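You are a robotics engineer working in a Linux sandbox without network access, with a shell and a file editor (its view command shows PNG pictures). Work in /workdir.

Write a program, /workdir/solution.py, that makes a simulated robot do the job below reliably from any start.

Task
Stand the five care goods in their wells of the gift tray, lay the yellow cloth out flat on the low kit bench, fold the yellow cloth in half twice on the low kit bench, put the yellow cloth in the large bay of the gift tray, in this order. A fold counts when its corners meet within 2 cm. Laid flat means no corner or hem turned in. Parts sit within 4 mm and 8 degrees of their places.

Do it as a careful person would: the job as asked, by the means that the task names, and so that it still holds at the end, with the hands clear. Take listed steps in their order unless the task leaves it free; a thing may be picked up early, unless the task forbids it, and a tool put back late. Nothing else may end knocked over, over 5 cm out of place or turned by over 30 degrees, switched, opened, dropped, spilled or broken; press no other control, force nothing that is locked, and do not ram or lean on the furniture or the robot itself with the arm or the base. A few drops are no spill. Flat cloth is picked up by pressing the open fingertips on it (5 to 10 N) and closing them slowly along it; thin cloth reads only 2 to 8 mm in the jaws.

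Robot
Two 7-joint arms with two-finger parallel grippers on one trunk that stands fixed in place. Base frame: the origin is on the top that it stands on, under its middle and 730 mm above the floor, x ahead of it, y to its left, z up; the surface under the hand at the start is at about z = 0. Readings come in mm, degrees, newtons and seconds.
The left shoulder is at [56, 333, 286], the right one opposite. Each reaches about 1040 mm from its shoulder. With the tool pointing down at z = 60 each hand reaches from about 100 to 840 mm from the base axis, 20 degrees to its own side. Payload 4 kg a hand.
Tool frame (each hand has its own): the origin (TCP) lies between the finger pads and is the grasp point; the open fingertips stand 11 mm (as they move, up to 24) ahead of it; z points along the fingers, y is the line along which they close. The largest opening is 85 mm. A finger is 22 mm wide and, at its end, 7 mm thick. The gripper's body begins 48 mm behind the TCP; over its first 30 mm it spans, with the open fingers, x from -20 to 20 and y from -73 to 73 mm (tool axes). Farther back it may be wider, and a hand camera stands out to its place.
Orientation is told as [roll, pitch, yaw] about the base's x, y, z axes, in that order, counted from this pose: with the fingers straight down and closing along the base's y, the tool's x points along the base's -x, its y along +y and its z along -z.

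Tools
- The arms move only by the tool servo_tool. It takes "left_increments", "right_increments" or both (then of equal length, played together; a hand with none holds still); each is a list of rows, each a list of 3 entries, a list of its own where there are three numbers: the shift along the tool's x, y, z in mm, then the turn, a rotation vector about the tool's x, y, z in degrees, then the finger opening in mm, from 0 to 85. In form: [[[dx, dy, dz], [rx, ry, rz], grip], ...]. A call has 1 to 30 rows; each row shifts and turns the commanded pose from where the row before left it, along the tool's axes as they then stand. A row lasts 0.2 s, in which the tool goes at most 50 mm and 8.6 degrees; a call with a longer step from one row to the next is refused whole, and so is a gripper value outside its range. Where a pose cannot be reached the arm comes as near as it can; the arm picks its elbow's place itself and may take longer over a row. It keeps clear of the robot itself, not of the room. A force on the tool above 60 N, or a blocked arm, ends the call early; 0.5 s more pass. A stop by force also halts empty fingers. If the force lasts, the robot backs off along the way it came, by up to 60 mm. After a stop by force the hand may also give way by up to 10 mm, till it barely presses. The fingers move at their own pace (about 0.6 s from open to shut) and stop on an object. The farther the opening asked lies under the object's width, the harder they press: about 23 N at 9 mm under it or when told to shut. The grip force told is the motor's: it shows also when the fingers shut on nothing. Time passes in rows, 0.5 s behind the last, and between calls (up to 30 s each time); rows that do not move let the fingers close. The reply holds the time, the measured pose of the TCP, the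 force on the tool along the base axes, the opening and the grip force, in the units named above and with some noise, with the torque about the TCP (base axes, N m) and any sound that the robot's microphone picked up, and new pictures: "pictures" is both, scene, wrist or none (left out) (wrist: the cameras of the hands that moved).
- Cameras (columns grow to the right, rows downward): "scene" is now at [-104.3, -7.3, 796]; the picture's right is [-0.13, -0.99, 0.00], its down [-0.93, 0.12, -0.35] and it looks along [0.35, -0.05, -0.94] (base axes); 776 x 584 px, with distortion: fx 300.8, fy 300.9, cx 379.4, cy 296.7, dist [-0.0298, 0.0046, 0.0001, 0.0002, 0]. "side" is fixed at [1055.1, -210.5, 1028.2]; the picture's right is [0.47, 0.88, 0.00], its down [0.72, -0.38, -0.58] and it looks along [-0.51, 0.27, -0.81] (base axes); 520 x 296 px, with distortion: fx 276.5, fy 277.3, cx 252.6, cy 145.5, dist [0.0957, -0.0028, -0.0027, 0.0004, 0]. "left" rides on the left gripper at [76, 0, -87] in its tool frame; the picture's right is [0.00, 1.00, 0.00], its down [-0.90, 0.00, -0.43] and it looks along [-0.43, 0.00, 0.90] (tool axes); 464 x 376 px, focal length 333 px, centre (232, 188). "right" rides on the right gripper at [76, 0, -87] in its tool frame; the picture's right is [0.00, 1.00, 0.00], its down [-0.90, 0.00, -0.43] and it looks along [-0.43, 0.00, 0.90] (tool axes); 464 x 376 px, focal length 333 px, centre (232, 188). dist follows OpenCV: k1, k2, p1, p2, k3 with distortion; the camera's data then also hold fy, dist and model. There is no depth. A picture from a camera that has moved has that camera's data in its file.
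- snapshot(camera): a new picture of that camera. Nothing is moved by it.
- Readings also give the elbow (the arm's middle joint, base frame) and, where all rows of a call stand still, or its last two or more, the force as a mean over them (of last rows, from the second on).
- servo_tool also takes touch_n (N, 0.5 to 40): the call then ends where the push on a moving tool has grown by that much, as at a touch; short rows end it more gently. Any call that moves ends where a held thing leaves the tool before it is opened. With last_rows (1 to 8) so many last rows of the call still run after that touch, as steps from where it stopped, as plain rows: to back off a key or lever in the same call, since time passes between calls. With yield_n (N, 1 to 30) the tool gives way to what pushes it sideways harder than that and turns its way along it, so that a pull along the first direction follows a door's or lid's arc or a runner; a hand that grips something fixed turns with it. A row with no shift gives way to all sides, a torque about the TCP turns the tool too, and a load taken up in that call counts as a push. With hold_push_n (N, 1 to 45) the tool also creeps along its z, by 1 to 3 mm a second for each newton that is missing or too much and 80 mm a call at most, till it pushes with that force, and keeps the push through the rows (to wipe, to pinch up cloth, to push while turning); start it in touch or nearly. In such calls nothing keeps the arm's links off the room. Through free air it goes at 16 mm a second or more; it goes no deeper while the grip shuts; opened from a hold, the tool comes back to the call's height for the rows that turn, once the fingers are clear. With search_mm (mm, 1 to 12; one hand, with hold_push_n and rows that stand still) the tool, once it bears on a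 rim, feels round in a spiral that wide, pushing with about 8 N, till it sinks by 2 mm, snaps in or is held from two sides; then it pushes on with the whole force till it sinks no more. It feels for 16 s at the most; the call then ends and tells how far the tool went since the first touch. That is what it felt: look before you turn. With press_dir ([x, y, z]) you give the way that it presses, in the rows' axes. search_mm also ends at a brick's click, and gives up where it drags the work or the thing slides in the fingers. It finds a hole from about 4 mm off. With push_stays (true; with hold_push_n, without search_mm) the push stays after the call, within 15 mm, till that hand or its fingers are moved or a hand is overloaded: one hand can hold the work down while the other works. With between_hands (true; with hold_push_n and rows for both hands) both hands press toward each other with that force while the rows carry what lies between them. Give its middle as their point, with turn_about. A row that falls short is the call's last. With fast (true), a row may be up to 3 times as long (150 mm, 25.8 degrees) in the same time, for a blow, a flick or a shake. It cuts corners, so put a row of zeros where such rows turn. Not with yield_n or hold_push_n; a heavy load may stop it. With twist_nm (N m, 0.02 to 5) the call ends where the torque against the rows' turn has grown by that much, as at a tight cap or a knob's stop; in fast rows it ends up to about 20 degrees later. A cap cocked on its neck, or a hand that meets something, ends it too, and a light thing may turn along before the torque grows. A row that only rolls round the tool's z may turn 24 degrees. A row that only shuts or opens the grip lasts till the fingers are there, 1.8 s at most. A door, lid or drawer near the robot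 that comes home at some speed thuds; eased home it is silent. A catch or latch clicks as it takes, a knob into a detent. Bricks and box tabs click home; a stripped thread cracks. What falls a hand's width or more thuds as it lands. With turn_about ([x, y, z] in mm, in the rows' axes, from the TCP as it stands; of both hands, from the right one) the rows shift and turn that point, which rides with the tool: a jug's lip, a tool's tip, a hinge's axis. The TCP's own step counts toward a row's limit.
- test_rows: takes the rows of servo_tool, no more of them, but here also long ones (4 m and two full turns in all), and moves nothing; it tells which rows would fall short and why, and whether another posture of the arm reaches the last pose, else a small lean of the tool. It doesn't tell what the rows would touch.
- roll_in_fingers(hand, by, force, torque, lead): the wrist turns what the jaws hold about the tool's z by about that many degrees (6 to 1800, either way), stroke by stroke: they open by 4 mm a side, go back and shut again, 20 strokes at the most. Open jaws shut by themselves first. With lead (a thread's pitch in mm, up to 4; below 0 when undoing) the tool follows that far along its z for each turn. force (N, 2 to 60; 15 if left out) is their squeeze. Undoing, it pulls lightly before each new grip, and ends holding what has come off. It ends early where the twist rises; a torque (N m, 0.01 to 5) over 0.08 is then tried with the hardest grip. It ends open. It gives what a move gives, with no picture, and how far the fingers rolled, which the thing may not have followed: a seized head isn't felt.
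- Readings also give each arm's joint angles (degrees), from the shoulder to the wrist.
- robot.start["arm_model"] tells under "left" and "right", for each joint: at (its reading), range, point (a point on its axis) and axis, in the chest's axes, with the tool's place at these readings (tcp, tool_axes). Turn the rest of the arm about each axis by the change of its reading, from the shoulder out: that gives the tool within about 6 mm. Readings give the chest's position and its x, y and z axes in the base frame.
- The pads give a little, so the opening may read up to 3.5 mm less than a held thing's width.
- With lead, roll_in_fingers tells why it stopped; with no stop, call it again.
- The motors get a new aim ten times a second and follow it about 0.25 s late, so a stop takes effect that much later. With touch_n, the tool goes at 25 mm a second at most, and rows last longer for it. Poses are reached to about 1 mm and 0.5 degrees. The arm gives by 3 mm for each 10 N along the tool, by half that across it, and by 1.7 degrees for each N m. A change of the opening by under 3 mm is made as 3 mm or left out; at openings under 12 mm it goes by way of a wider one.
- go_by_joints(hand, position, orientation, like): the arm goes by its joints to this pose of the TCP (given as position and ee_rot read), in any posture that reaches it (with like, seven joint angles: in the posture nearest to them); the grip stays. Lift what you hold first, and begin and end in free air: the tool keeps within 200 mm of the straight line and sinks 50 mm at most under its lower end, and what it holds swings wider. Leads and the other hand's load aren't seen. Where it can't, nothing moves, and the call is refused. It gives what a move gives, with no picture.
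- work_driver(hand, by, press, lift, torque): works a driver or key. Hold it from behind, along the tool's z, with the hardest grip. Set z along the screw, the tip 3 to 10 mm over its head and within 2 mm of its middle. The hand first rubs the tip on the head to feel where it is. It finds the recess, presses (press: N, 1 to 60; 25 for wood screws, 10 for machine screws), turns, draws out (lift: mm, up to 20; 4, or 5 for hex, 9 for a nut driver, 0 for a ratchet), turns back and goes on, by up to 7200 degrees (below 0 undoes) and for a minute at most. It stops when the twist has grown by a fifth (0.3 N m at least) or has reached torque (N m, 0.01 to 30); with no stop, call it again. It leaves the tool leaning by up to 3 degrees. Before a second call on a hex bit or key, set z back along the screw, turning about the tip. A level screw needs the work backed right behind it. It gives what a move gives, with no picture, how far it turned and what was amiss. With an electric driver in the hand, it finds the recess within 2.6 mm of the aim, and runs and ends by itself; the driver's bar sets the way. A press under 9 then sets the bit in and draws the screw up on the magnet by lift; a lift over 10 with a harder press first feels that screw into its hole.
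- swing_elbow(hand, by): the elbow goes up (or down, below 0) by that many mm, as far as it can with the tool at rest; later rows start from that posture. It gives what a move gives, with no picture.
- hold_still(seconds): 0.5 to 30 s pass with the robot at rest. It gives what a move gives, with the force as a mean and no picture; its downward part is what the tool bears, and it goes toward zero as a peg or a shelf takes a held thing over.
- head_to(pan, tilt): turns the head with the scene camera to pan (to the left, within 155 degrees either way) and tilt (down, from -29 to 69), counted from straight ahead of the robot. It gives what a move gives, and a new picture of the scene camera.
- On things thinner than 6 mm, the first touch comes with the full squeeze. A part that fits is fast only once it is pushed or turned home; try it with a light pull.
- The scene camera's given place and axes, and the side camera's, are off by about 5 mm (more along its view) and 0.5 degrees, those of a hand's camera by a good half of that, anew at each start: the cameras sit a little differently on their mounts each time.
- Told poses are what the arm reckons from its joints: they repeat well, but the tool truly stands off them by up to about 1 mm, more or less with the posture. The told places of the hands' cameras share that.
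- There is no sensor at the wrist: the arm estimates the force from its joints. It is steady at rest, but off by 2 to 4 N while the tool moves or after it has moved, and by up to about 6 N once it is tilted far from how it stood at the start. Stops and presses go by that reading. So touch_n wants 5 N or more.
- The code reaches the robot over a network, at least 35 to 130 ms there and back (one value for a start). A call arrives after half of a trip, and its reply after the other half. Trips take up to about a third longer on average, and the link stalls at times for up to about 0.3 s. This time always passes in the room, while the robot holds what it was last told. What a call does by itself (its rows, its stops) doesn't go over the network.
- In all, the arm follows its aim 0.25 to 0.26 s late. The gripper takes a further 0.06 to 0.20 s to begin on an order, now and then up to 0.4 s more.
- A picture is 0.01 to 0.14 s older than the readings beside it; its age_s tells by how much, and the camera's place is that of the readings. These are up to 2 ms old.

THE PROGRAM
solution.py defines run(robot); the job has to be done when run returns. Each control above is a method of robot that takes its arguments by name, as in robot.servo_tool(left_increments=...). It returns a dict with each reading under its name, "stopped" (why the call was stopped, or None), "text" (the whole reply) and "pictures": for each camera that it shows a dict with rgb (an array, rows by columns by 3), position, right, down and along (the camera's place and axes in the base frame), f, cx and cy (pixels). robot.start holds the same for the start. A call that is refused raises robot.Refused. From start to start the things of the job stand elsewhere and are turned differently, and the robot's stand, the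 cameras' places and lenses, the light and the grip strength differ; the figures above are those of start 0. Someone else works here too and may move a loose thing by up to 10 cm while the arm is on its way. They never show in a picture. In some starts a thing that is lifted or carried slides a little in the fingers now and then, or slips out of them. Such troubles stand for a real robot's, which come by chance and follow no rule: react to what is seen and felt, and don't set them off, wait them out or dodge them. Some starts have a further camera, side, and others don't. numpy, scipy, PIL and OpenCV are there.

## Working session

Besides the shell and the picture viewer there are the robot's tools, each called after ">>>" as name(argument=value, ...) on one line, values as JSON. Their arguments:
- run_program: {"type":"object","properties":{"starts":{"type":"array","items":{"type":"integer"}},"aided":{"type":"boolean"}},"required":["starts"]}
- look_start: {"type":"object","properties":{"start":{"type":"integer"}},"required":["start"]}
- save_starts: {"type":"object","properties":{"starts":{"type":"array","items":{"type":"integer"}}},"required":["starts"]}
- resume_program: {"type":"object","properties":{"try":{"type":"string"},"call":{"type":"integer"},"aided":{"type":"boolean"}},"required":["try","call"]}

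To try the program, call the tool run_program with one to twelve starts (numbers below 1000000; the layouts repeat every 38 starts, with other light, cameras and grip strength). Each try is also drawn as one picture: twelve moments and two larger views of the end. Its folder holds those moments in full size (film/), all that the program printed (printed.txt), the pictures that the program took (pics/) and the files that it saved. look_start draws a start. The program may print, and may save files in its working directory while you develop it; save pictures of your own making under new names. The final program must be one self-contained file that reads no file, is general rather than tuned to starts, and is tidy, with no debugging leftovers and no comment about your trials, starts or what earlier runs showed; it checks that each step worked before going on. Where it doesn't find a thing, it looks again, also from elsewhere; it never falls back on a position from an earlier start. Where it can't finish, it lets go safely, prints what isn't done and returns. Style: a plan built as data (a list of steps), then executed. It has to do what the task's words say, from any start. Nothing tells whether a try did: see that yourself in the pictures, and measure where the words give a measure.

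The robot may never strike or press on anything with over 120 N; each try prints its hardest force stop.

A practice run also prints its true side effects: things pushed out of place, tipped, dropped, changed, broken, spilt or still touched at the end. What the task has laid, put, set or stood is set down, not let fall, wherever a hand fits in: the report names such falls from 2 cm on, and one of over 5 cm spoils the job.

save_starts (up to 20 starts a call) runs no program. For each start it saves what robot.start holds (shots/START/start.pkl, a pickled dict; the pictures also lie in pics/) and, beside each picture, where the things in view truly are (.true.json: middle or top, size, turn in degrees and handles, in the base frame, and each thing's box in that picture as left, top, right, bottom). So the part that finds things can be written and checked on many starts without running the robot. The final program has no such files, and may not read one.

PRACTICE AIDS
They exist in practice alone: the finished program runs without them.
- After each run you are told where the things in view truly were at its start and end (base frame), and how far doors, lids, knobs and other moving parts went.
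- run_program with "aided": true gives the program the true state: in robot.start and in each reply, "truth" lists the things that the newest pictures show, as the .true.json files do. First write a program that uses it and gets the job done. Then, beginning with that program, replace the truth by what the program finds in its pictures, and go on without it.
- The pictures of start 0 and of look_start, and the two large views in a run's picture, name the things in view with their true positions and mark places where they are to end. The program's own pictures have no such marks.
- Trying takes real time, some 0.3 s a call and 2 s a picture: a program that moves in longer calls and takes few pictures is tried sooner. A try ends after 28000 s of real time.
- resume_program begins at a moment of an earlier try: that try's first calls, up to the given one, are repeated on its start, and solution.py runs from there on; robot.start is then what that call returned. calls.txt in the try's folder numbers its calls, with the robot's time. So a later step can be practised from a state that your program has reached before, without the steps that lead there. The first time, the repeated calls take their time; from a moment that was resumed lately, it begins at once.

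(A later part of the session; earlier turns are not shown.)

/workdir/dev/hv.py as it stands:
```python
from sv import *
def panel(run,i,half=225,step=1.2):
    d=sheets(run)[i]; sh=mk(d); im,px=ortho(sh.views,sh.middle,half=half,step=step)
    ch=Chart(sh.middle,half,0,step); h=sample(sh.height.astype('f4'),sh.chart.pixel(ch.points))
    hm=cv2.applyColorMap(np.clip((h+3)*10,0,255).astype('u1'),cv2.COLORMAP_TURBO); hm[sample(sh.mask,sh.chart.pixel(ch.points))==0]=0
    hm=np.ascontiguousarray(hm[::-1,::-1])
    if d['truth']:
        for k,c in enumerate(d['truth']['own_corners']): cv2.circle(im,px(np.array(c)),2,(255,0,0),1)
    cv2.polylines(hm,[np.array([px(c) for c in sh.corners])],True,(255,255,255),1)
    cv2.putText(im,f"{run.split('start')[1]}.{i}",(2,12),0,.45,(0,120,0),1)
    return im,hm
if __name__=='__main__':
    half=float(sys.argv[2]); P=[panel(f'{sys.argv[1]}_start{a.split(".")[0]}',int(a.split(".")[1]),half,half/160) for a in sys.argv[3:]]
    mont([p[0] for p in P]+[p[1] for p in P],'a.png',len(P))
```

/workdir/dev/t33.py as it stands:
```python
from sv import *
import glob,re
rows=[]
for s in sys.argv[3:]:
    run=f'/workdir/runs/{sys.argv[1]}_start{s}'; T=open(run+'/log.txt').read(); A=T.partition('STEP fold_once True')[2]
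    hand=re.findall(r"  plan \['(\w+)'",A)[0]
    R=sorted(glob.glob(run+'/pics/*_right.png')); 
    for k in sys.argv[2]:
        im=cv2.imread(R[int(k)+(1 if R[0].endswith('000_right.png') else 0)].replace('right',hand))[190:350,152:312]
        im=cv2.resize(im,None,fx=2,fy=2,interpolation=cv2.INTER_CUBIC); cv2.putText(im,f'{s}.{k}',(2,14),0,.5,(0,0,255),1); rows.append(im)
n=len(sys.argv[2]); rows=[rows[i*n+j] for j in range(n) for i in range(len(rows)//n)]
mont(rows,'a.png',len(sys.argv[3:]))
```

>>> run_program(starts=[0,4,7,37,25,27,36,17,30,22,5,14], aided=true)

```text
start 0: the program ran to its end; ended at 221 s after 67 calls; force stops 0; side effects: none; picture: runs/026_start0/film.png
truly, at the start (base frame, mm): tin of table wax middle [458.0, 497.0, 22.0], turned 179.0 degrees; small oil bottle middle [564.0, 493.0, 17.0], turned -140.0 degrees; turned wax dauber middle [375.0, 619.0, 36.0], turned 57.0 degrees; blue filler stick middle [345.0, 651.0, 33.0], turned -49.0 degrees; red rubbing block middle [421.0, 690.0, 24.0], turned -90.0 degrees; yellow cloth middle [648.0, 372.0, 18.0], its own corners [[719.0, 419.0, 1.0], [616.0, 445.0, 1.0], [555.0, 298.0, 1.0], [738.0, 358.0, 5.0]], 29% lying open; low kit bench top [304.0, 92.0, 0.0], turned -135.0 degrees; large bay of the gift tray top [297.0, 396.0, 6.0], turned -135.0 degrees; care goods board middle [426.0, 592.0, 10.0], turned -136.0 degrees; gift tray middle [322.0, 371.0, 13.0], turned -135.0 degrees
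truly, at the end (base frame, mm): tin of table wax middle [458.0, 497.0, 22.0], turned 179.0 degrees; small oil bottle middle [564.0, 493.0, 17.0], turned -140.0 degrees; turned wax dauber middle [375.0, 619.0, 36.0], turned 57.0 degrees; blue filler stick middle [345.0, 651.0, 33.0], turned -49.0 degrees; red rubbing block middle [421.0, 690.0, 24.0], turned -90.0 degrees; yellow cloth middle [406.0, -45.0, 5.0], its own corners [[416.0, 66.0, 11.0], [323.0, 9.0, 2.0], [314.0, 11.0, 2.0], [423.0, 61.0, 1.0]], 32% lying open; low kit bench top [304.0, 92.0, 0.0], turned -135.0 degrees; large bay of the gift tray top [297.0, 396.0, 6.0], turned -135.0 degrees; rough oak board middle [42.0, -651.0, 61.0], turned 45.0 degrees; banding parts board middle [361.0, -134.0, -214.0], turned -135.0 degrees; oak pressure bar middle [424.0, -198.0, -205.0], turned -135.0 degrees; gift tray middle [322.0, 371.0, 13.0], turned -135.0 degrees
[True, 9, 120]

start 4: the program ran to its end; ended at 213 s after 65 calls; force stops 0; side effects: none; picture: runs/026_start4/film.png
truly, at the start (base frame, mm): tin of table wax middle [521.0, 518.0, 22.0], turned -85.0 degrees; small oil bottle middle [634.0, 542.0, 17.0], turned 55.0 degrees; turned wax dauber middle [427.0, 557.0, 36.0], turned 104.0 degrees; blue filler stick middle [534.0, 602.0, 33.0], turned -49.0 degrees; red rubbing block middle [369.0, 680.0, 15.0], turned 131.0 degrees; yellow cloth middle [648.0, 393.0, 16.0], its own corners [[703.0, 460.0, 4.0], [588.0, 440.0, 1.0], [579.0, 315.0, 14.0], [731.0, 379.0, 2.0]], 28% lying open; low kit bench top [304.0, 92.0, 0.0], turned -135.0 degrees; large bay of the gift tray top [297.0, 396.0, 6.0], turned -135.0 degrees; care goods board middle [471.0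, 591.0, 10.0], turned -125.0 degrees; gift tray middle [322.0, 371.0, 13.0], turned -135.0 degrees
truly, at the end (base frame, mm): tin of table wax middle [521.0, 518.0, 22.0], turned -85.0 degrees; small oil bottle middle [634.0, 542.0, 17.0], turned 55.0 degrees; turned wax dauber middle [427.0, 557.0, 36.0], turned 104.0 degrees; blue filler stick middle [534.0, 602.0, 33.0], turned -49.0 degrees; red rubbing block middle [369.0, 680.0, 15.0], turned 131.0 degrees; yellow cloth middle [436.0, 12.0, 1.0], its own corners [[490.0, -193.0, 3.0], [633.0, 66.0, 1.0], [382.0, 215.0, 5.0], [247.0, -33.0, 14.0]], 98% lying open; low kit bench top [304.0, 92.0, 0.0], turned -135.0 degrees; large bay of the gift tray top [297.0, 396.0, 6.0], turned -135.0 degrees; gift tray middle [322.0, 371.0, 13.0], turned -135.0 degrees; care goods board middle [471.0, 591.0, 10.0], turned -125.0 degrees
[False]

start 7: the program ran to its end; ended at 246 s after 85 calls; force stops 0; side effects: none; picture: runs/026_start7/film.png
truly, at the start (base frame, mm): tin of table wax middle [357.0, 659.0, 20.0], turned 68.0 degrees; small oil bottle middle [588.0, 504.0, 17.0], turned -141.0 degrees; turned wax dauber middle [374.0, 563.0, 36.0], turned -74.0 degrees; blue filler stick middle [428.0, 607.0, 33.0], turned -12.0 degrees; red rubbing block middle [403.0, 728.0, 13.0], turned -44.0 degrees; yellow cloth middle [640.0, 371.0, 17.0], its own corners [[696.0, 443.0, 1.0], [586.0, 406.0, 1.0], [573.0, 276.0, 1.0], [741.0, 364.0, 2.0]], 30% lying open; low kit bench top [304.0, 92.0, 0.0], turned -135.0 degrees; large bay of the gift tray top [297.0, 396.0, 6.0], turned -135.0 degrees; care goods board middle [436.0, 585.0, 10.0], turned -141.0 degrees; gift tray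 middle [322.0, 371.0, 13.0], turned -135.0 degrees
truly, at the end (base frame, mm): tin of table wax middle [357.0, 659.0, 20.0], turned 68.0 degrees; small oil bottle middle [588.0, 504.0, 17.0], turned -141.0 degrees; turned wax dauber middle [374.0, 563.0, 36.0], turned -74.0 degrees; blue filler stick middle [428.0, 607.0, 33.0], turned -12.0 degrees; red rubbing block middle [403.0, 728.0, 13.0], turned -44.0 degrees; yellow cloth middle [362.0, -97.0, 1.0], its own corners [[412.0, 106.0, 1.0], [161.0, -47.0, 1.0], [309.0, -297.0, 1.0], [564.0, -149.0, 3.0]], 100% lying open; low kit bench top [304.0, 92.0, 0.0], turned -135.0 degrees; large bay of the gift tray top [297.0, 396.0, 6.0], turned -135.0 degrees
[False]

start 37: the program ran to its end; ended at 318 s after 107 calls; force stops 0; side effects: none; picture: runs/026_start37/film.png
truly, at the start (base frame, mm): tin of table wax middle [432.0, 492.0, 22.0], turned -139.0 degrees; small oil bottle middle [456.0, 593.0, 51.0], turned 39.0 degrees; turned wax dauber middle [362.0, 642.0, 36.0], turned 179.0 degrees; blue filler stick middle [508.0, 659.0, 24.0], turned 13.0 degrees; red rubbing block middle [526.0, 506.0, 21.0], turned -96.0 degrees; yellow cloth middle [644.0, 404.0, 15.0], its own corners [[708.0, 464.0, 4.0], [596.0, 466.0, 1.0], [607.0, 391.0, 37.0], [762.0, 391.0, 4.0]], 28% lying open; low kit bench top [304.0, 92.0, 0.0], turned -135.0 degrees; large bay of the gift tray top [297.0, 396.0, 6.0], turned -135.0 degrees; care goods board middle [426.0, 572.0, 10.0], turned -139.0 degrees; gift tray middle [322.0, 371.0, 13.0], turned -135.0 degrees
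truly, at the end (base frame, mm): tin of table wax middle [432.0, 492.0, 22.0], turned -139.0 degrees; small oil bottle middle [456.0, 593.0, 51.0], turned 39.0 degrees; turned wax dauber middle [362.0, 642.0, 36.0], turned 179.0 degrees; blue filler stick middle [508.0, 659.0, 24.0], turned 13.0 degrees; red rubbing block middle [526.0, 506.0, 21.0], turned -96.0 degrees; yellow cloth middle [304.0, 398.0, 9.0], its own corners [[308.0, 301.0, 7.0], [296.0, 302.0, 8.0], [298.0, 296.0, 9.0], [305.0, 299.0, 11.0]], 25% lying open; low kit bench top [304.0, 92.0, 0.0], turned -135.0 degrees; large bay of the gift tray top [298.0, 397.0, 6.0], turned -135.0 degrees; gift tray middle [323.0, 372.0, 13.0], turned -135.0 degrees; care goods board middle [426.0, 572.0, 10.0], turned -139.0 degrees; rough oak board middle [42.0, -651.0, 61.0], turned 45.0 degrees
[True, 7, 14, 12]

start 25: the program ran to its end; ended at 319 s after 110 calls; force stops 0; side effects: none; picture: runs/026_start25/film.png
truly, at the start (base frame, mm): tin of table wax middle [475.0, 505.0, 22.0], turned -94.0 degrees; small oil bottle middle [468.0, 621.0, 51.0], turned 78.0 degrees; turned wax dauber middle [343.0, 611.0, 36.0], turned -62.0 degrees; blue filler stick middle [390.0, 477.0, 20.0], turned -80.0 degrees; red rubbing block middle [391.0, 687.0, 20.0], turned 81.0 degrees; yellow cloth middle [647.0, 441.0, 18.0], its own corners [[737.0, 504.0, 4.0], [605.0, 481.0, 1.0], [588.0, 437.0, 26.0], [730.0, 386.0, 5.0]], 23% lying open; low kit bench top [304.0, 92.0, 0.0], turned -135.0 degrees; large bay of the gift tray top [297.0, 396.0, 6.0], turned -135.0 degrees; care goods board middle [445.0, 576.0, 10.0], turned -139.0 degrees; gift tray middle [322.0, 371.0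, 13.0], turned -135.0 degrees
truly, at the end (base frame, mm): tin of table wax middle [475.0, 505.0, 22.0], turned -94.0 degrees; small oil bottle middle [468.0, 621.0, 51.0], turned 78.0 degrees; turned wax dauber middle [343.0, 611.0, 36.0], turned -62.0 degrees; blue filler stick middle [390.0, 477.0, 21.0], turned -83.0 degrees; red rubbing block middle [391.0, 687.0, 20.0], turned 81.0 degrees; yellow cloth middle [304.0, 400.0, 11.0], its own corners [[225.0, 389.0, 7.0], [212.0, 392.0, 9.0], [202.0, 388.0, 7.0], [205.0, 390.0, 7.0]], 26% lying open; low kit bench top [304.0, 92.0, 0.0], turned -135.0 degrees; large bay of the gift tray top [298.0, 398.0, 6.0], turned -135.0 degrees; gift tray middle [323.0, 373.0, 13.0], turned -135.0 degrees; care goods board middle [445.0, 576.0, 10.0], turned -139.0 degrees; rough oak board middle [42.0, -651.0, 61.0], turned 45.0 degrees
[True, 7, 16, 23]

start 27: the program ran to its end; ended at 276 s after 89 calls; force stops 0; side effects: none; picture: runs/026_start27/film.png
truly, at the start (base frame, mm): tin of table wax middle [529.0, 521.0, 22.0], turned -87.0 degrees; small oil bottle middle [528.0, 631.0, 51.0], turned -2.0 degrees; turned wax dauber middle [417.0, 602.0, 36.0], turned -83.0 degrees; blue filler stick middle [435.0, 446.0, 24.0], turned 33.0 degrees; red rubbing block middle [339.0, 589.0, 22.0], turned -144.0 degrees; yellow cloth middle [635.0, 387.0, 16.0], its own corners [[717.0, 461.0, 2.0], [594.0, 429.0, 1.0], [609.0, 365.0, 39.0], [749.0, 369.0, 4.0]], 32% lying open; low kit bench top [304.0, 92.0, 0.0], turned -135.0 degrees; large bay of the gift tray top [297.0, 396.0, 6.0], turned -135.0 degrees; care goods board middle [467.0, 579.0, 10.0], turned -127.0 degrees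; gift tray middle [322.0, 371.0, 13.0], turned -135.0 degrees
truly, at the end (base frame, mm): tin of table wax middle [529.0, 521.0, 22.0], turned -87.0 degrees; small oil bottle middle [528.0, 631.0, 51.0], turned -2.0 degrees; turned wax dauber middle [417.0, 602.0, 36.0], turned -83.0 degrees; blue filler stick middle [435.0, 446.0, 24.0], turned 33.0 degrees; red rubbing block middle [339.0, 589.0, 22.0], turned -144.0 degrees; yellow cloth middle [407.0, -40.0, 6.0], its own corners [[356.0, 52.0, 1.0], [347.0, 37.0, 2.0], [306.0, -50.0, 1.0], [346.0, -48.0, 1.0]], 30% lying open; low kit bench top [304.0, 92.0, 0.0], turned -135.0 degrees; large bay of the gift tray top [297.0, 396.0, 6.0], turned -135.0 degrees; rough oak board middle [42.0, -651.0, 61.0], turned 45.0 degrees; banding parts board middle [361.0, -134.0, -214.0], turned -135.0 degrees; oak pressure bar middle [424.0, -198.0, -205.0], turned -135.0 degrees; gift tray middle [322.0, 371.0, 13.0], turned -135.0 degrees
[True, 4, 114]

start 36: the program ran to its end; ended at 319 s after 110 calls; force stops 0; side effects: none; picture: runs/026_start36/film.png
truly, at the start (base frame, mm): tin of table wax middle [478.0, 473.0, 22.0], turned -58.0 degrees; small oil bottle middle [530.0, 584.0, 51.0], turned 105.0 degrees; turned wax dauber middle [476.0, 742.0, 14.0], turned -47.0 degrees; blue filler stick middle [411.0, 620.0, 33.0], turned 8.0 degrees; red rubbing block middle [501.0, 658.0, 20.0], turned -28.0 degrees; yellow cloth middle [676.0, 370.0, 16.0], its own corners [[749.0, 432.0, 15.0], [631.0, 427.0, 1.0], [630.0, 357.0, 42.0], [788.0, 354.0, 5.0]], 26% lying open; low kit bench top [304.0, 92.0, 0.0], turned -135.0 degrees; large bay of the gift tray top [297.0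, 396.0, 6.0], turned -135.0 degrees; care goods board middle [443.0, 567.0, 10.0], turned -133.0 degrees; gift tray middle [322.0, 371.0, 13.0], turned -135.0 degrees
truly, at the end (base frame, mm): tin of table wax middle [478.0, 473.0, 22.0], turned -58.0 degrees; small oil bottle middle [530.0, 584.0, 51.0], turned 105.0 degrees; turned wax dauber middle [476.0, 742.0, 14.0], turned -47.0 degrees; blue filler stick middle [411.0, 620.0, 33.0], turned 8.0 degrees; red rubbing block middle [501.0, 658.0, 20.0], turned -28.0 degrees; yellow cloth middle [304.0, 399.0, 8.0], its own corners [[306.0, 299.0, 7.0], [301.0, 302.0, 8.0], [299.0, 299.0, 9.0], [301.0, 301.0, 11.0]], 25% lying open; low kit bench top [304.0, 92.0, 0.0], turned -135.0 degrees; large bay of the gift tray top [298.0, 398.0, 6.0], turned -135.0 degrees; gift tray middle [323.0, 373.0, 13.0], turned -135.0 degrees; care goods board middle [443.0, 567.0, 10.0], turned -133.0 degrees; rough oak board middle [42.0, -651.0, 61.0], turned 45.0 degrees
[True, 4, 11, 7]

start 17: the program ran to its end; ended at 370 s after 128 calls; force stops 0; side effects: none; picture: runs/026_start17/film.png
truly, at the start (base frame, mm): tin of table wax middle [409.0, 514.0, 22.0], turned 29.0 degrees; small oil bottle middle [583.0, 581.0, 42.0], turned 27.0 degrees; turned wax dauber middle [505.0, 413.0, 14.0], turned 48.0 degrees; blue filler stick middle [464.0, 598.0, 33.0], turned -136.0 degrees; red rubbing block middle [542.0, 646.0, 13.0], turned 23.0 degrees; yellow cloth middle [634.0, 384.0, 16.0], its own corners [[715.0, 446.0, 1.0], [596.0, 433.0, 1.0], [519.0, 257.0, 1.0], [715.0, 322.0, 2.0]], 37% lying open; low kit bench top [304.0, 92.0, 0.0], turned -135.0 degrees; large bay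 of the gift tray top [297.0, 396.0, 6.0], turned -135.0 degrees; gift tray middle [322.0, 371.0, 13.0], turned -135.0 degrees; care goods board middle [437.0, 578.0, 10.0], turned -136.0 degrees
truly, at the end (base frame, mm): tin of table wax middle [409.0, 514.0, 22.0], turned 29.0 degrees; small oil bottle middle [583.0, 581.0, 42.0], turned 27.0 degrees; turned wax dauber middle [505.0, 413.0, 14.0], turned 48.0 degrees; blue filler stick middle [464.0, 598.0, 33.0], turned -136.0 degrees; red rubbing block middle [542.0, 646.0, 13.0], turned 23.0 degrees; yellow cloth middle [303.0, 397.0, 9.0], its own corners [[300.0, 295.0, 8.0], [303.0, 298.0, 9.0], [301.0, 299.0, 7.0], [298.0, 298.0, 7.0]], 25% lying open; low kit bench top [304.0, 92.0, 0.0], turned -135.0 degrees; large bay of the gift tray top [298.0, 397.0, 6.0], turned -135.0 degrees; gift tray middle [322.0, 372.0, 13.0], turned -135.0 degrees; care goods board middle [437.0, 578.0, 10.0], turned -136.0 degrees; rough oak board middle [42.0, -651.0, 61.0], turned 45.0 degrees
[True, 4, 12, 5]

start 30: the program ran to its end; ended at 271 s after 87 calls; force stops 0; side effects: none; picture: runs/026_start30/film.png
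truly, at the start (base frame, mm): tin of table wax middle [452.0, 464.0, 22.0], turned 153.0 degrees; small oil bottle middle [571.0, 590.0, 42.0], turned -30.0 degrees; turned wax dauber middle [392.0, 604.0, 36.0], turned -70.0 degrees; blue filler stick middle [494.0, 670.0, 24.0], turned 117.0 degrees; red rubbing block middle [296.0, 617.0, 13.0], turned -17.0 degrees; yellow cloth middle [667.0, 394.0, 18.0], its own corners [[714.0, 469.0, 1.0], [629.0, 400.0, 1.0], [611.0, 295.0, 1.0], [769.0, 431.0, 3.0]], 31% lying open; low kit bench top [304.0, 92.0, 0.0], turned -135.0 degrees; large bay of the gift tray top [297.0, 396.0, 6.0], turned -135.0 degrees; care goods board middle [435.0, 570.0, 10.0], turned -134.0 degrees; gift tray middle [322.0, 371.0, 13.0], turned -135.0 degrees
truly, at the end (base frame, mm): tin of table wax middle [452.0, 464.0, 22.0], turned 153.0 degrees; small oil bottle middle [571.0, 590.0, 42.0], turned -30.0 degrees; turned wax dauber middle [392.0, 604.0, 36.0], turned -70.0 degrees; blue filler stick middle [494.0, 670.0, 24.0], turned 117.0 degrees; red rubbing block middle [296.0, 617.0, 13.0], turned -17.0 degrees; yellow cloth middle [406.0, -38.0, 8.0], its own corners [[349.0, 46.0, 1.0], [347.0, 39.0, 3.0], [305.0, -29.0, 1.0], [317.0, -10.0, 4.0]], 29% lying open; low kit bench top [304.0, 92.0, 0.0], turned -135.0 degrees; large bay of the gift tray top [297.0, 396.0, 6.0], turned -135.0 degrees; rough oak board middle [42.0, -651.0, 61.0], turned 45.0 degrees; banding parts board middle [361.0, -134.0, -214.0], turned -135.0 degrees; oak pressure bar middle [424.0, -198.0, -205.0], turned -135.0 degrees; gift tray middle [322.0, 371.0, 13.0], turned -135.0 degrees
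[True, 4, 87]

start 22: the program ran to its end; ended at 278 s after 89 calls; force stops 0; side effects: none; picture: runs/026_start22/film.png
truly, at the start (base frame, mm): tin of table wax middle [482.0, 480.0, 19.0], turned 155.0 degrees; small oil bottle middle [604.0, 614.0, 17.0], turned -63.0 degrees; turned wax dauber middle [430.0, 684.0, 36.0], turned -168.0 degrees; blue filler stick middle [478.0, 585.0, 33.0], turned -44.0 degrees; red rubbing block middle [384.0, 508.0, 21.0], turned 57.0 degrees; yellow cloth middle [647.0, 413.0, 16.0], its own corners [[700.0, 495.0, 1.0], [602.0, 433.0, 1.0], [579.0, 312.0, 1.0], [767.0, 420.0, 2.0]], 32% lying open; low kit bench top [304.0, 92.0, 0.0], turned -135.0 degrees; large bay of the gift tray top [297.0, 396.0, 6.0], turned -135.0 degrees; care goods board middle [447.0, 589.0, 10.0], turned -150.0 degrees; gift tray middle [322.0, 371.0, 13.0], turned -135.0 degrees
truly, at the end (base frame, mm): tin of table wax middle [482.0, 480.0, 19.0], turned 155.0 degrees; small oil bottle middle [604.0, 614.0, 17.0], turned -63.0 degrees; turned wax dauber middle [430.0, 684.0, 36.0], turned -168.0 degrees; blue filler stick middle [478.0, 585.0, 33.0], turned -44.0 degrees; red rubbing block middle [384.0, 508.0, 21.0], turned 57.0 degrees; yellow cloth middle [403.0, -49.0, 5.0], its own corners [[394.0, 53.0, 1.0], [324.0, 14.0, 3.0], [317.0, 9.0, 1.0], [414.0, 8.0, 1.0]], 30% lying open; low kit bench top [304.0, 92.0, 0.0], turned -135.0 degrees; large bay of the gift tray top [297.0, 396.0, 6.0], turned -135.0 degrees; rough oak board middle [42.0, -651.0, 61.0], turned 45.0 degrees; banding parts board middle [361.0, -134.0, -214.0], turned -135.0 degrees; oak pressure bar middle [424.0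, -198.0, -205.0], turned -135.0 degrees; gift tray middle [322.0, 371.0, 13.0], turned -135.0 degrees
[True, 4, 97]

start 5: the program ran to its end; ended at 323 s after 108 calls; force stops 0; side effects: none; picture: runs/026_start5/film.png
truly, at the start (base frame, mm): tin of table wax middle [481.0, 463.0, 19.0], turned 117.0 degrees; small oil bottle middle [463.0, 719.0, 42.0], turned 158.0 degrees; turned wax dauber middle [472.0, 581.0, 36.0], turned 100.0 degrees; blue filler stick middle [370.0, 538.0, 33.0], turned 68.0 degrees; red rubbing block middle [509.0, 655.0, 15.0], turned -136.0 degrees; yellow cloth middle [671.0, 348.0, 14.0], its own corners [[759.0, 429.0, 1.0], [618.0, 421.0, 1.0], [557.0, 255.0, 2.0], [739.0, 310.0, 1.0]], 37% lying open; low kit bench top [304.0, 92.0, 0.0], turned -135.0 degrees; large bay of the gift tray top [297.0, 396.0, 6.0], turned -135.0 degrees; care goods board middle [436.0, 576.0, 10.0], turned -133.0 degrees; gift tray middle [322.0, 371.0, 13.0], turned -135.0 degrees
truly, at the end (base frame, mm): tin of table wax middle [481.0, 463.0, 19.0], turned 117.0 degrees; small oil bottle middle [463.0, 719.0, 42.0], turned 158.0 degrees; turned wax dauber middle [472.0, 581.0, 36.0], turned 100.0 degrees; blue filler stick middle [370.0, 538.0, 33.0], turned 68.0 degrees; red rubbing block middle [509.0, 655.0, 15.0], turned -136.0 degrees; yellow cloth middle [304.0, 406.0, 9.0], its own corners [[202.0, 403.0, 8.0], [205.0, 406.0, 7.0], [205.0, 410.0, 7.0], [216.0, 400.0, 21.0]], 26% lying open; low kit bench top [304.0, 92.0, 0.0], turned -135.0 degrees; large bay of the gift tray top [299.0, 398.0, 6.0], turned -135.0 degrees; gift tray middle [323.0, 373.0, 13.0], turned -135.0 degrees; care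 goods board middle [436.0, 576.0, 10.0], turned -133.0 degrees; rough oak board middle [42.0, -651.0, 61.0], turned 45.0 degrees
[True, 16, 19, 20]

start 14: the program ran to its end; ended at 263 s after 92 calls; force stops 0; side effects: none; picture: runs/026_start14/film.png
truly, at the start (base frame, mm): tin of table wax middle [557.0, 553.0, 22.0], turned -173.0 degrees; small oil bottle middle [480.0, 637.0, 51.0], turned 32.0 degrees; turned wax dauber middle [366.0, 563.0, 36.0], turned 142.0 degrees; blue filler stick middle [399.0, 597.0, 33.0], turned 3.0 degrees; red rubbing block middle [434.0, 700.0, 21.0], turned -158.0 degrees; yellow cloth middle [623.0, 375.0, 15.0], its own corners [[701.0, 450.0, 3.0], [584.0, 419.0, 1.0], [522.0, 288.0, 1.0], [747.0, 353.0, 3.0]], 35% lying open; low kit bench top [304.0, 92.0, 0.0], turned -135.0 degrees; large bay of the gift tray top [297.0, 396.0, 6.0], turned -135.0 degrees; care goods board middle [448.0, 566.0, 10.0], turned -142.0 degrees; gift tray middle [322.0, 371.0, 13.0], turned -135.0 degrees
truly, at the end (base frame, mm): tin of table wax middle [557.0, 553.0, 22.0], turned -173.0 degrees; small oil bottle middle [480.0, 637.0, 51.0], turned 32.0 degrees; turned wax dauber middle [366.0, 563.0, 36.0], turned 142.0 degrees; blue filler stick middle [399.0, 597.0, 33.0], turned 3.0 degrees; red rubbing block middle [434.0, 700.0, 21.0], turned -158.0 degrees; yellow cloth middle [306.0, 396.0, 9.0], its own corners [[319.0, 299.0, 7.0], [315.0, 302.0, 7.0], [307.0, 296.0, 9.0], [307.0, 298.0, 12.0]], 26% lying open; low kit bench top [304.0, 92.0, 0.0], turned -135.0 degrees; large bay of the gift tray top [297.0, 397.0, 6.0], turned -135.0 degrees; gift tray middle [322.0, 372.0,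 13.0], turned -135.0 degrees; care goods board middle [448.0, 566.0, 10.0], turned -142.0 degrees; rough oak board middle [42.0, -651.0, 61.0], turned 45.0 degrees
[True, 8, 11, 13]
```

```bash
cd /workdir/dev
python3 t32.py 026; python3 t28.py 23 026 | cut -c1-170; grep -h "level\|  shut" ../runs/026_start{0,27,30,22,17,36}/log.txt | grep -A1 level | grep -v "^--" | paste - -; python3 t33.py 026 012 0 27 30 22
```

```text
26.0 14,46,22,9 part top 23 low 21 w21.1|shut top 32 low 20 w2.0|z40 top 54 low 40 w2.0|up w2.0|laid w2.0 = 120
26.14 14,44,26,9 part top 21 low 19 w27.2|shut top 28 low 24 w3.2|z40 top 58 low 55 w3.2|up w3.2|laid w3.2 = 11
26.17 14,50,22,9 part top 28 low 28 w20.7|shut top 29 low 28 w5.1|z40 top 56 low 55 w5.1|up w5.1|laid w3.7 = 12
26.22 14,46,22,9 part top 22 low 21 w20.7|shut top 27 low 21 w2.0|z40 top 52 low 43 w2.0|up w2.0|laid w2.0 = 97
26.25 14,50,22,9 part top 26 low 26 w21.5|shut top 32 low 30 w2.2|z40 top 57 low 53 w2.2|up w2.2|laid w3.0 = 16
26.27 14,44,26,9 part top 16 low 14 w26.4|shut top 26 low 14 w2.0|z40 top 50 low 38 w2.0|up w2.0|laid w2.0 = 114
26.30 14,44,26,9 part top 15 low 10 w22.9|shut top 25 low 12 w1.9|z40 top 47 low 33 w1.9|up w1.9|laid w1.9 = 87
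26.36 14,46,22,9 part top 24 low 24 w21.6|shut top 28 low 26 w3.2|z40 top 56 low 54 w3.2|up w3.2|laid w3.2 = 11
26.37 14,46,22,9 part top 23 low 19 w21.6|shut top 41 low 28 w4.4|z40 top 62 low 51 w2.3|up w2.3|laid w2.3 = 14
26.5 14,50,22,9 part top 28 low 26 w22.0|shut top 31 low 29 w2.4|z40 top 53 low 49 w2.4|up w2.4|laid w2.4 = 19
26.0 14,46,22,9 f1 len 4/-3/2/-7 lat -3/-4/0/-2 w [2.0,2.4] hang -34/0/0/-42 end len -55/-5/0/-57 lat 0/-109/-102/-9 = 120
26.14 14,44,26,9 f1 len 2/-5/-1/1 lat 0/-3/-6/-4 w [3.2,2.5] hang -4/-3/0/-2 end len -10/-7/0/0 lat 0/-8/-2/-2 = 11
26.14 25,11,26 11 open 11(10) shut 9(9)[2.5] z40 9(9) up 31(30)[2.5] laid 13(12) free 13(12)
26.17 14,50,22,9 f1 len 2/1/2/-1 lat 0/-3/-4/-2 w [5.1,2.7] hang -6/0/-1/-8 end len -11/-2/0/-3 lat 0/-7/-4/-1 = 12
26.17 25,11,26 12 open 12(12) shut 11(11)[2.7] z40 11(11) up 34(34)[2.4] laid 5(5) free 5(5)
26.22 14,46,22,9 f1 len 0/-1/1/-2 lat 0/-1/-6/-6 w [2.0,2.3] hang -34/0/0/-41 end len -44/-45/0/-39 lat 0/-97/-77/-7 = 97
26.25 14,50,22,9 f1 len 2/1/2/-3 lat -4/-1/-5/0 w [2.2,2.2] hang -6/-3/0/-17 end len -15/-7/0/-10 lat 0/-5/-6/-4 = 16
26.25 25,15,26 16 open 16(16) shut 16(16)[4.8] z40 16(16) up 40(39)[2.2] laid 23(23) free 23(23)
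26.27 14,44,26,9 f1 len -1/1/0/-2 lat -3/0/-4/-5 w [2.0,2.0] hang -36/0/0/-37 end len -50/-40/0/-41 lat 0/-100/-102/-15 = 114
26.30 14,44,26,9 f1 len -2/1/0/-2 lat -2/0/-5/-7 w [1.9,2.2] hang -35/0/0/-36 end len -44/-12/0/-42 lat 0/-56/-75/-7 = 87
26.36 14,46,22,9 f1 len 1/-3/0/0 lat -1/-3/-3/0 w [3.2,2.4] hang -3/-2/0/-4 end len -10/-7/0/-2 lat 0/-7/-3/-2 = 11
26.36 12,17,30 11 open 10(10) shut 10(10)[4.5] z40 9(9) up 20(20)[4.5] laid 7(7) free 7(7)
26.37 14,46,22,9 f1 len 0/-4/2/0 lat 0/-5/-3/0 w [2.3,2.1] hang -10/-4/0/-9 end len -13/-6/0/-8 lat -2/-13/-5/0 = 14
26.37 25,11,26 14 open 14(13) shut 13(13)[2.7] z40 13(13) up 27(27)[2.1] laid 12(12) free 12(12)
26.5 14,50,22,9 f1 len 1/-3/4/-6 lat 0/-1/-5/-4 w [2.4,2.0] hang -5/-1/0/-20 end len -14/-7/0/-12 lat 0/-6/-1/-4 = 19
26.5 12,17,30 19 open 19(14) shut 19(14)[4.4] z40 19(13) up 45(42)[2.4] laid 20(16) free 20(15)
   level 1.8	   shut [0.5, -0.1, 4.5] [0.4, 0.2, 4.4] [2.0, 2.4]
   level 1.9	   shut [0.1, -0.5, 3.7] [-0.6, 0.8, 4.0] [2.0, 2.0]
   level 2.2	   shut [0.4, -0.3, 5.0] [-0.4, 0.0, 4.2] [1.9, 2.2]
   level 2.3	   shut [0.1, 0.4, 4.1] [-0.1, -0.1, 5.2] [2.0, 2.3]
   level 2.0	   shut [0.0, 0.3, 4.9] [0.4, 0.1, 4.1] [5.1, 2.7]
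   level 2.0	   shut [0.4, 0.3, 3.9] [0.7, -0.3, 5.0] [3.2, 2.4]
```

View /workdir/dev/a.png

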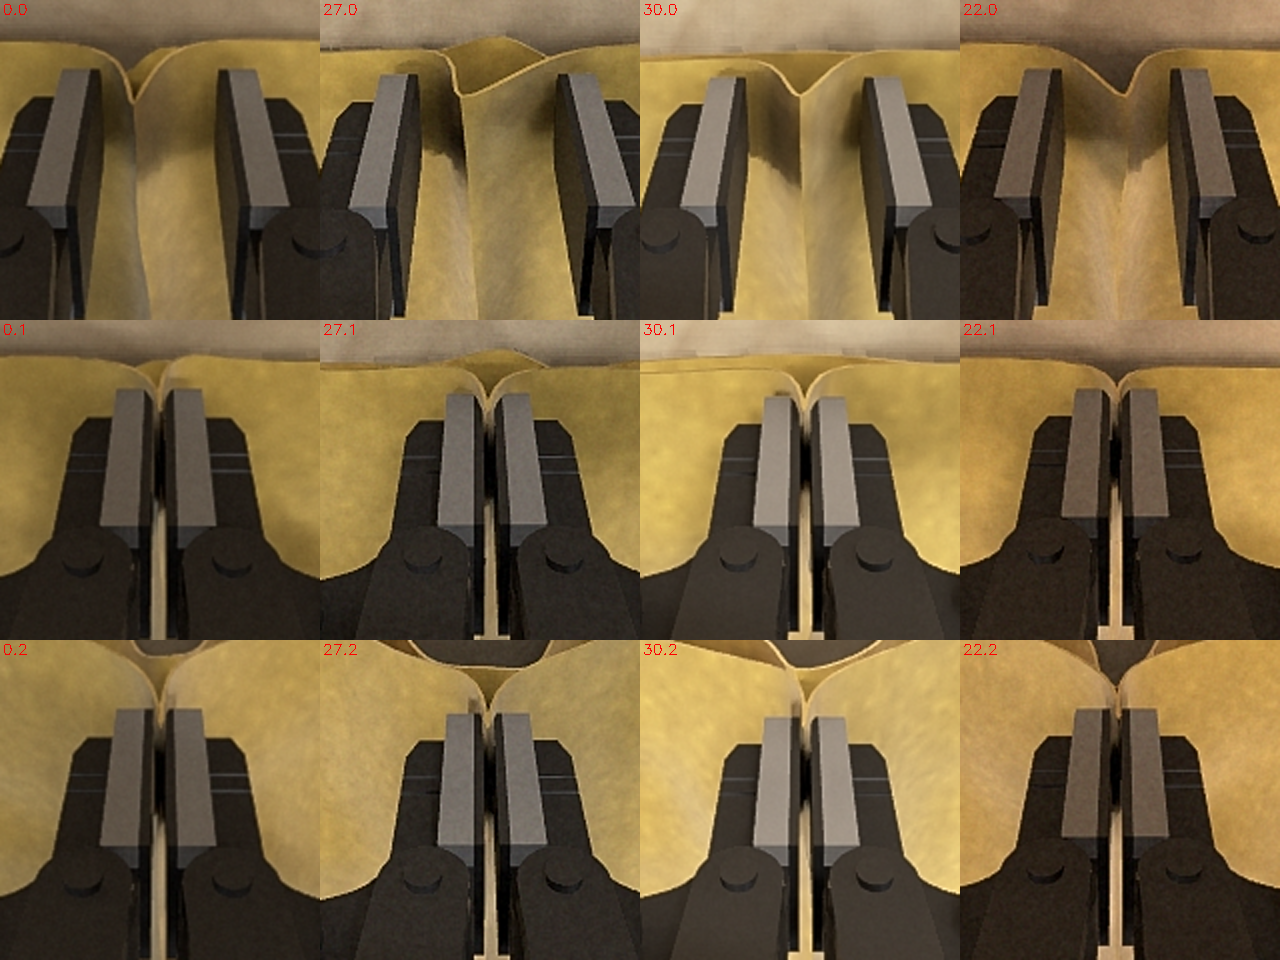

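```bash
cd /workdir; for s in 4 7; do echo == $s; grep -v "tip \|SEE\|aim\|shut\|  up\|laid\|pair\|towed\|HOLD\|^tray" runs/026_start$s/log.txt | sed 's/, /,/g' | cut -c1-120 | tail -26; done; cd dev; python3 hv.py 026 230 4.3 4.4 4.5 7.5
```

```text
== 4
 misfit [219.6,32.2,41.0] [42.0,39.2,11.6,45.0]
  try draw_out 13
  plan tow left [-19.3,-140.2]
SHEET 50 [365.4,-64.7] ([[514,-59,1],[473,64,1],[294,22,1],[269,-205,4]],0.53)
 misfit [147.5,74.7,41.3] [34.4,99.0,99.0,15.9]
  try draw_out 59
  plan tow left [48.0,17.5]
SHEET 69 [405.2,-36.0] ([[552,-119,2],[579,26,1],[296,100,1],[288,-181,6]],0.72)
 misfit [140.5,59.0,51.1] [19.7,23.5,99.0,2.4]
  try hang 187
  plan 550.4 [['right','left'],168,150,-90.0,60]
  plan ['right','left'] 168 150 -90.0
SHEET 89 [409.0,-38.5] ([[465,-232,3],[600,23,1],[384,143,1],[219,-75,14]],0.91)
 misfit [45.1,24.8,23.7] [4.5,1.8,5.0,13.5]
  try smooth 211
  plan tow left [98.7,98.7]
SHEET 89 [399.0,0.8] ([[446,-196,3],[591,53,1],[381,188,1],[208,-29,14]],0.92)
 misfit [36.3,12.7,13.2] [2.5,1.6,4.9,9.1]
  try smooth 209
  try smooth 205
  plan tow left [15.5,15.5]
SHEET 95 [436.2,13.3] ([[489,-188,3],[635,69,1],[384,211,5],[246,-31,14]],0.98)
 misfit [12.1,10.0,5.6] [3.2,1.7,4.4,9.9]
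  lack 12.6
  plan stretch 4.9
STEP lay_flat False 213.2 65
== 7
  try draw_out 56
  plan tow left [-131.7,-161.0]
SHEET 42 [365.0,-47.9] ([[485,45,1],[383,63,1],[203,-114,1],[487,-96,5]],0.46)
 misfit [146.6,37.0,33.3] [1.2,17.0,13.0,31.3]
  try hang 150
  plan 394.8 [['right','left'],5,15,-90.0,60]
  plan ['right','left'] 5 15 -90.0
SHEET 83 [385.6,-62.3] ([[505,61,2],[236,52,1],[291,-232,1],[573,-147,4]],0.86)
 misfit [138.4,52.6,60.3] [1.1,2.1,16.4,28.5]
  try hang 180
  plan 560.6 [['right','left'],16,30,-90.0,60]
  plan ['right','left'] 16 30 -90.0
SHEET 84 [375.6,-60.9] ([[456,93,3],[199,6,1],[333,-250,1],[579,-101,2]],0.86)
 misfit [139.8,52.8,63.5] [1.6,4.4,17.0,27.2]
  try hang 176
  plan 251.6 [['left','right'],117,120,90.0,60]
  plan ['left','right'] 117 120 90.0
SHEET 91 [373.1,-52.0] ([[425,145,1],[180,-14,1],[311,-243,3],[559,-119,2]],0.93)
 misfit [38.8,20.2,16.3] [6.5,12.9,9.7,1.4]
  try smooth 213
  plan tow left [-106.9,-106.9]
SHEET 96 [361.8,-95.7] ([[412,106,1],[165,-48,1],[305,-296,1],[559,-149,1]],0.98)
 misfit [12.3,4.1,3.3] [6.0,6.2,5.9,1.6]
  lack 9.9
  plan stretch 4.9
STEP lay_flat False 245.9 85
```

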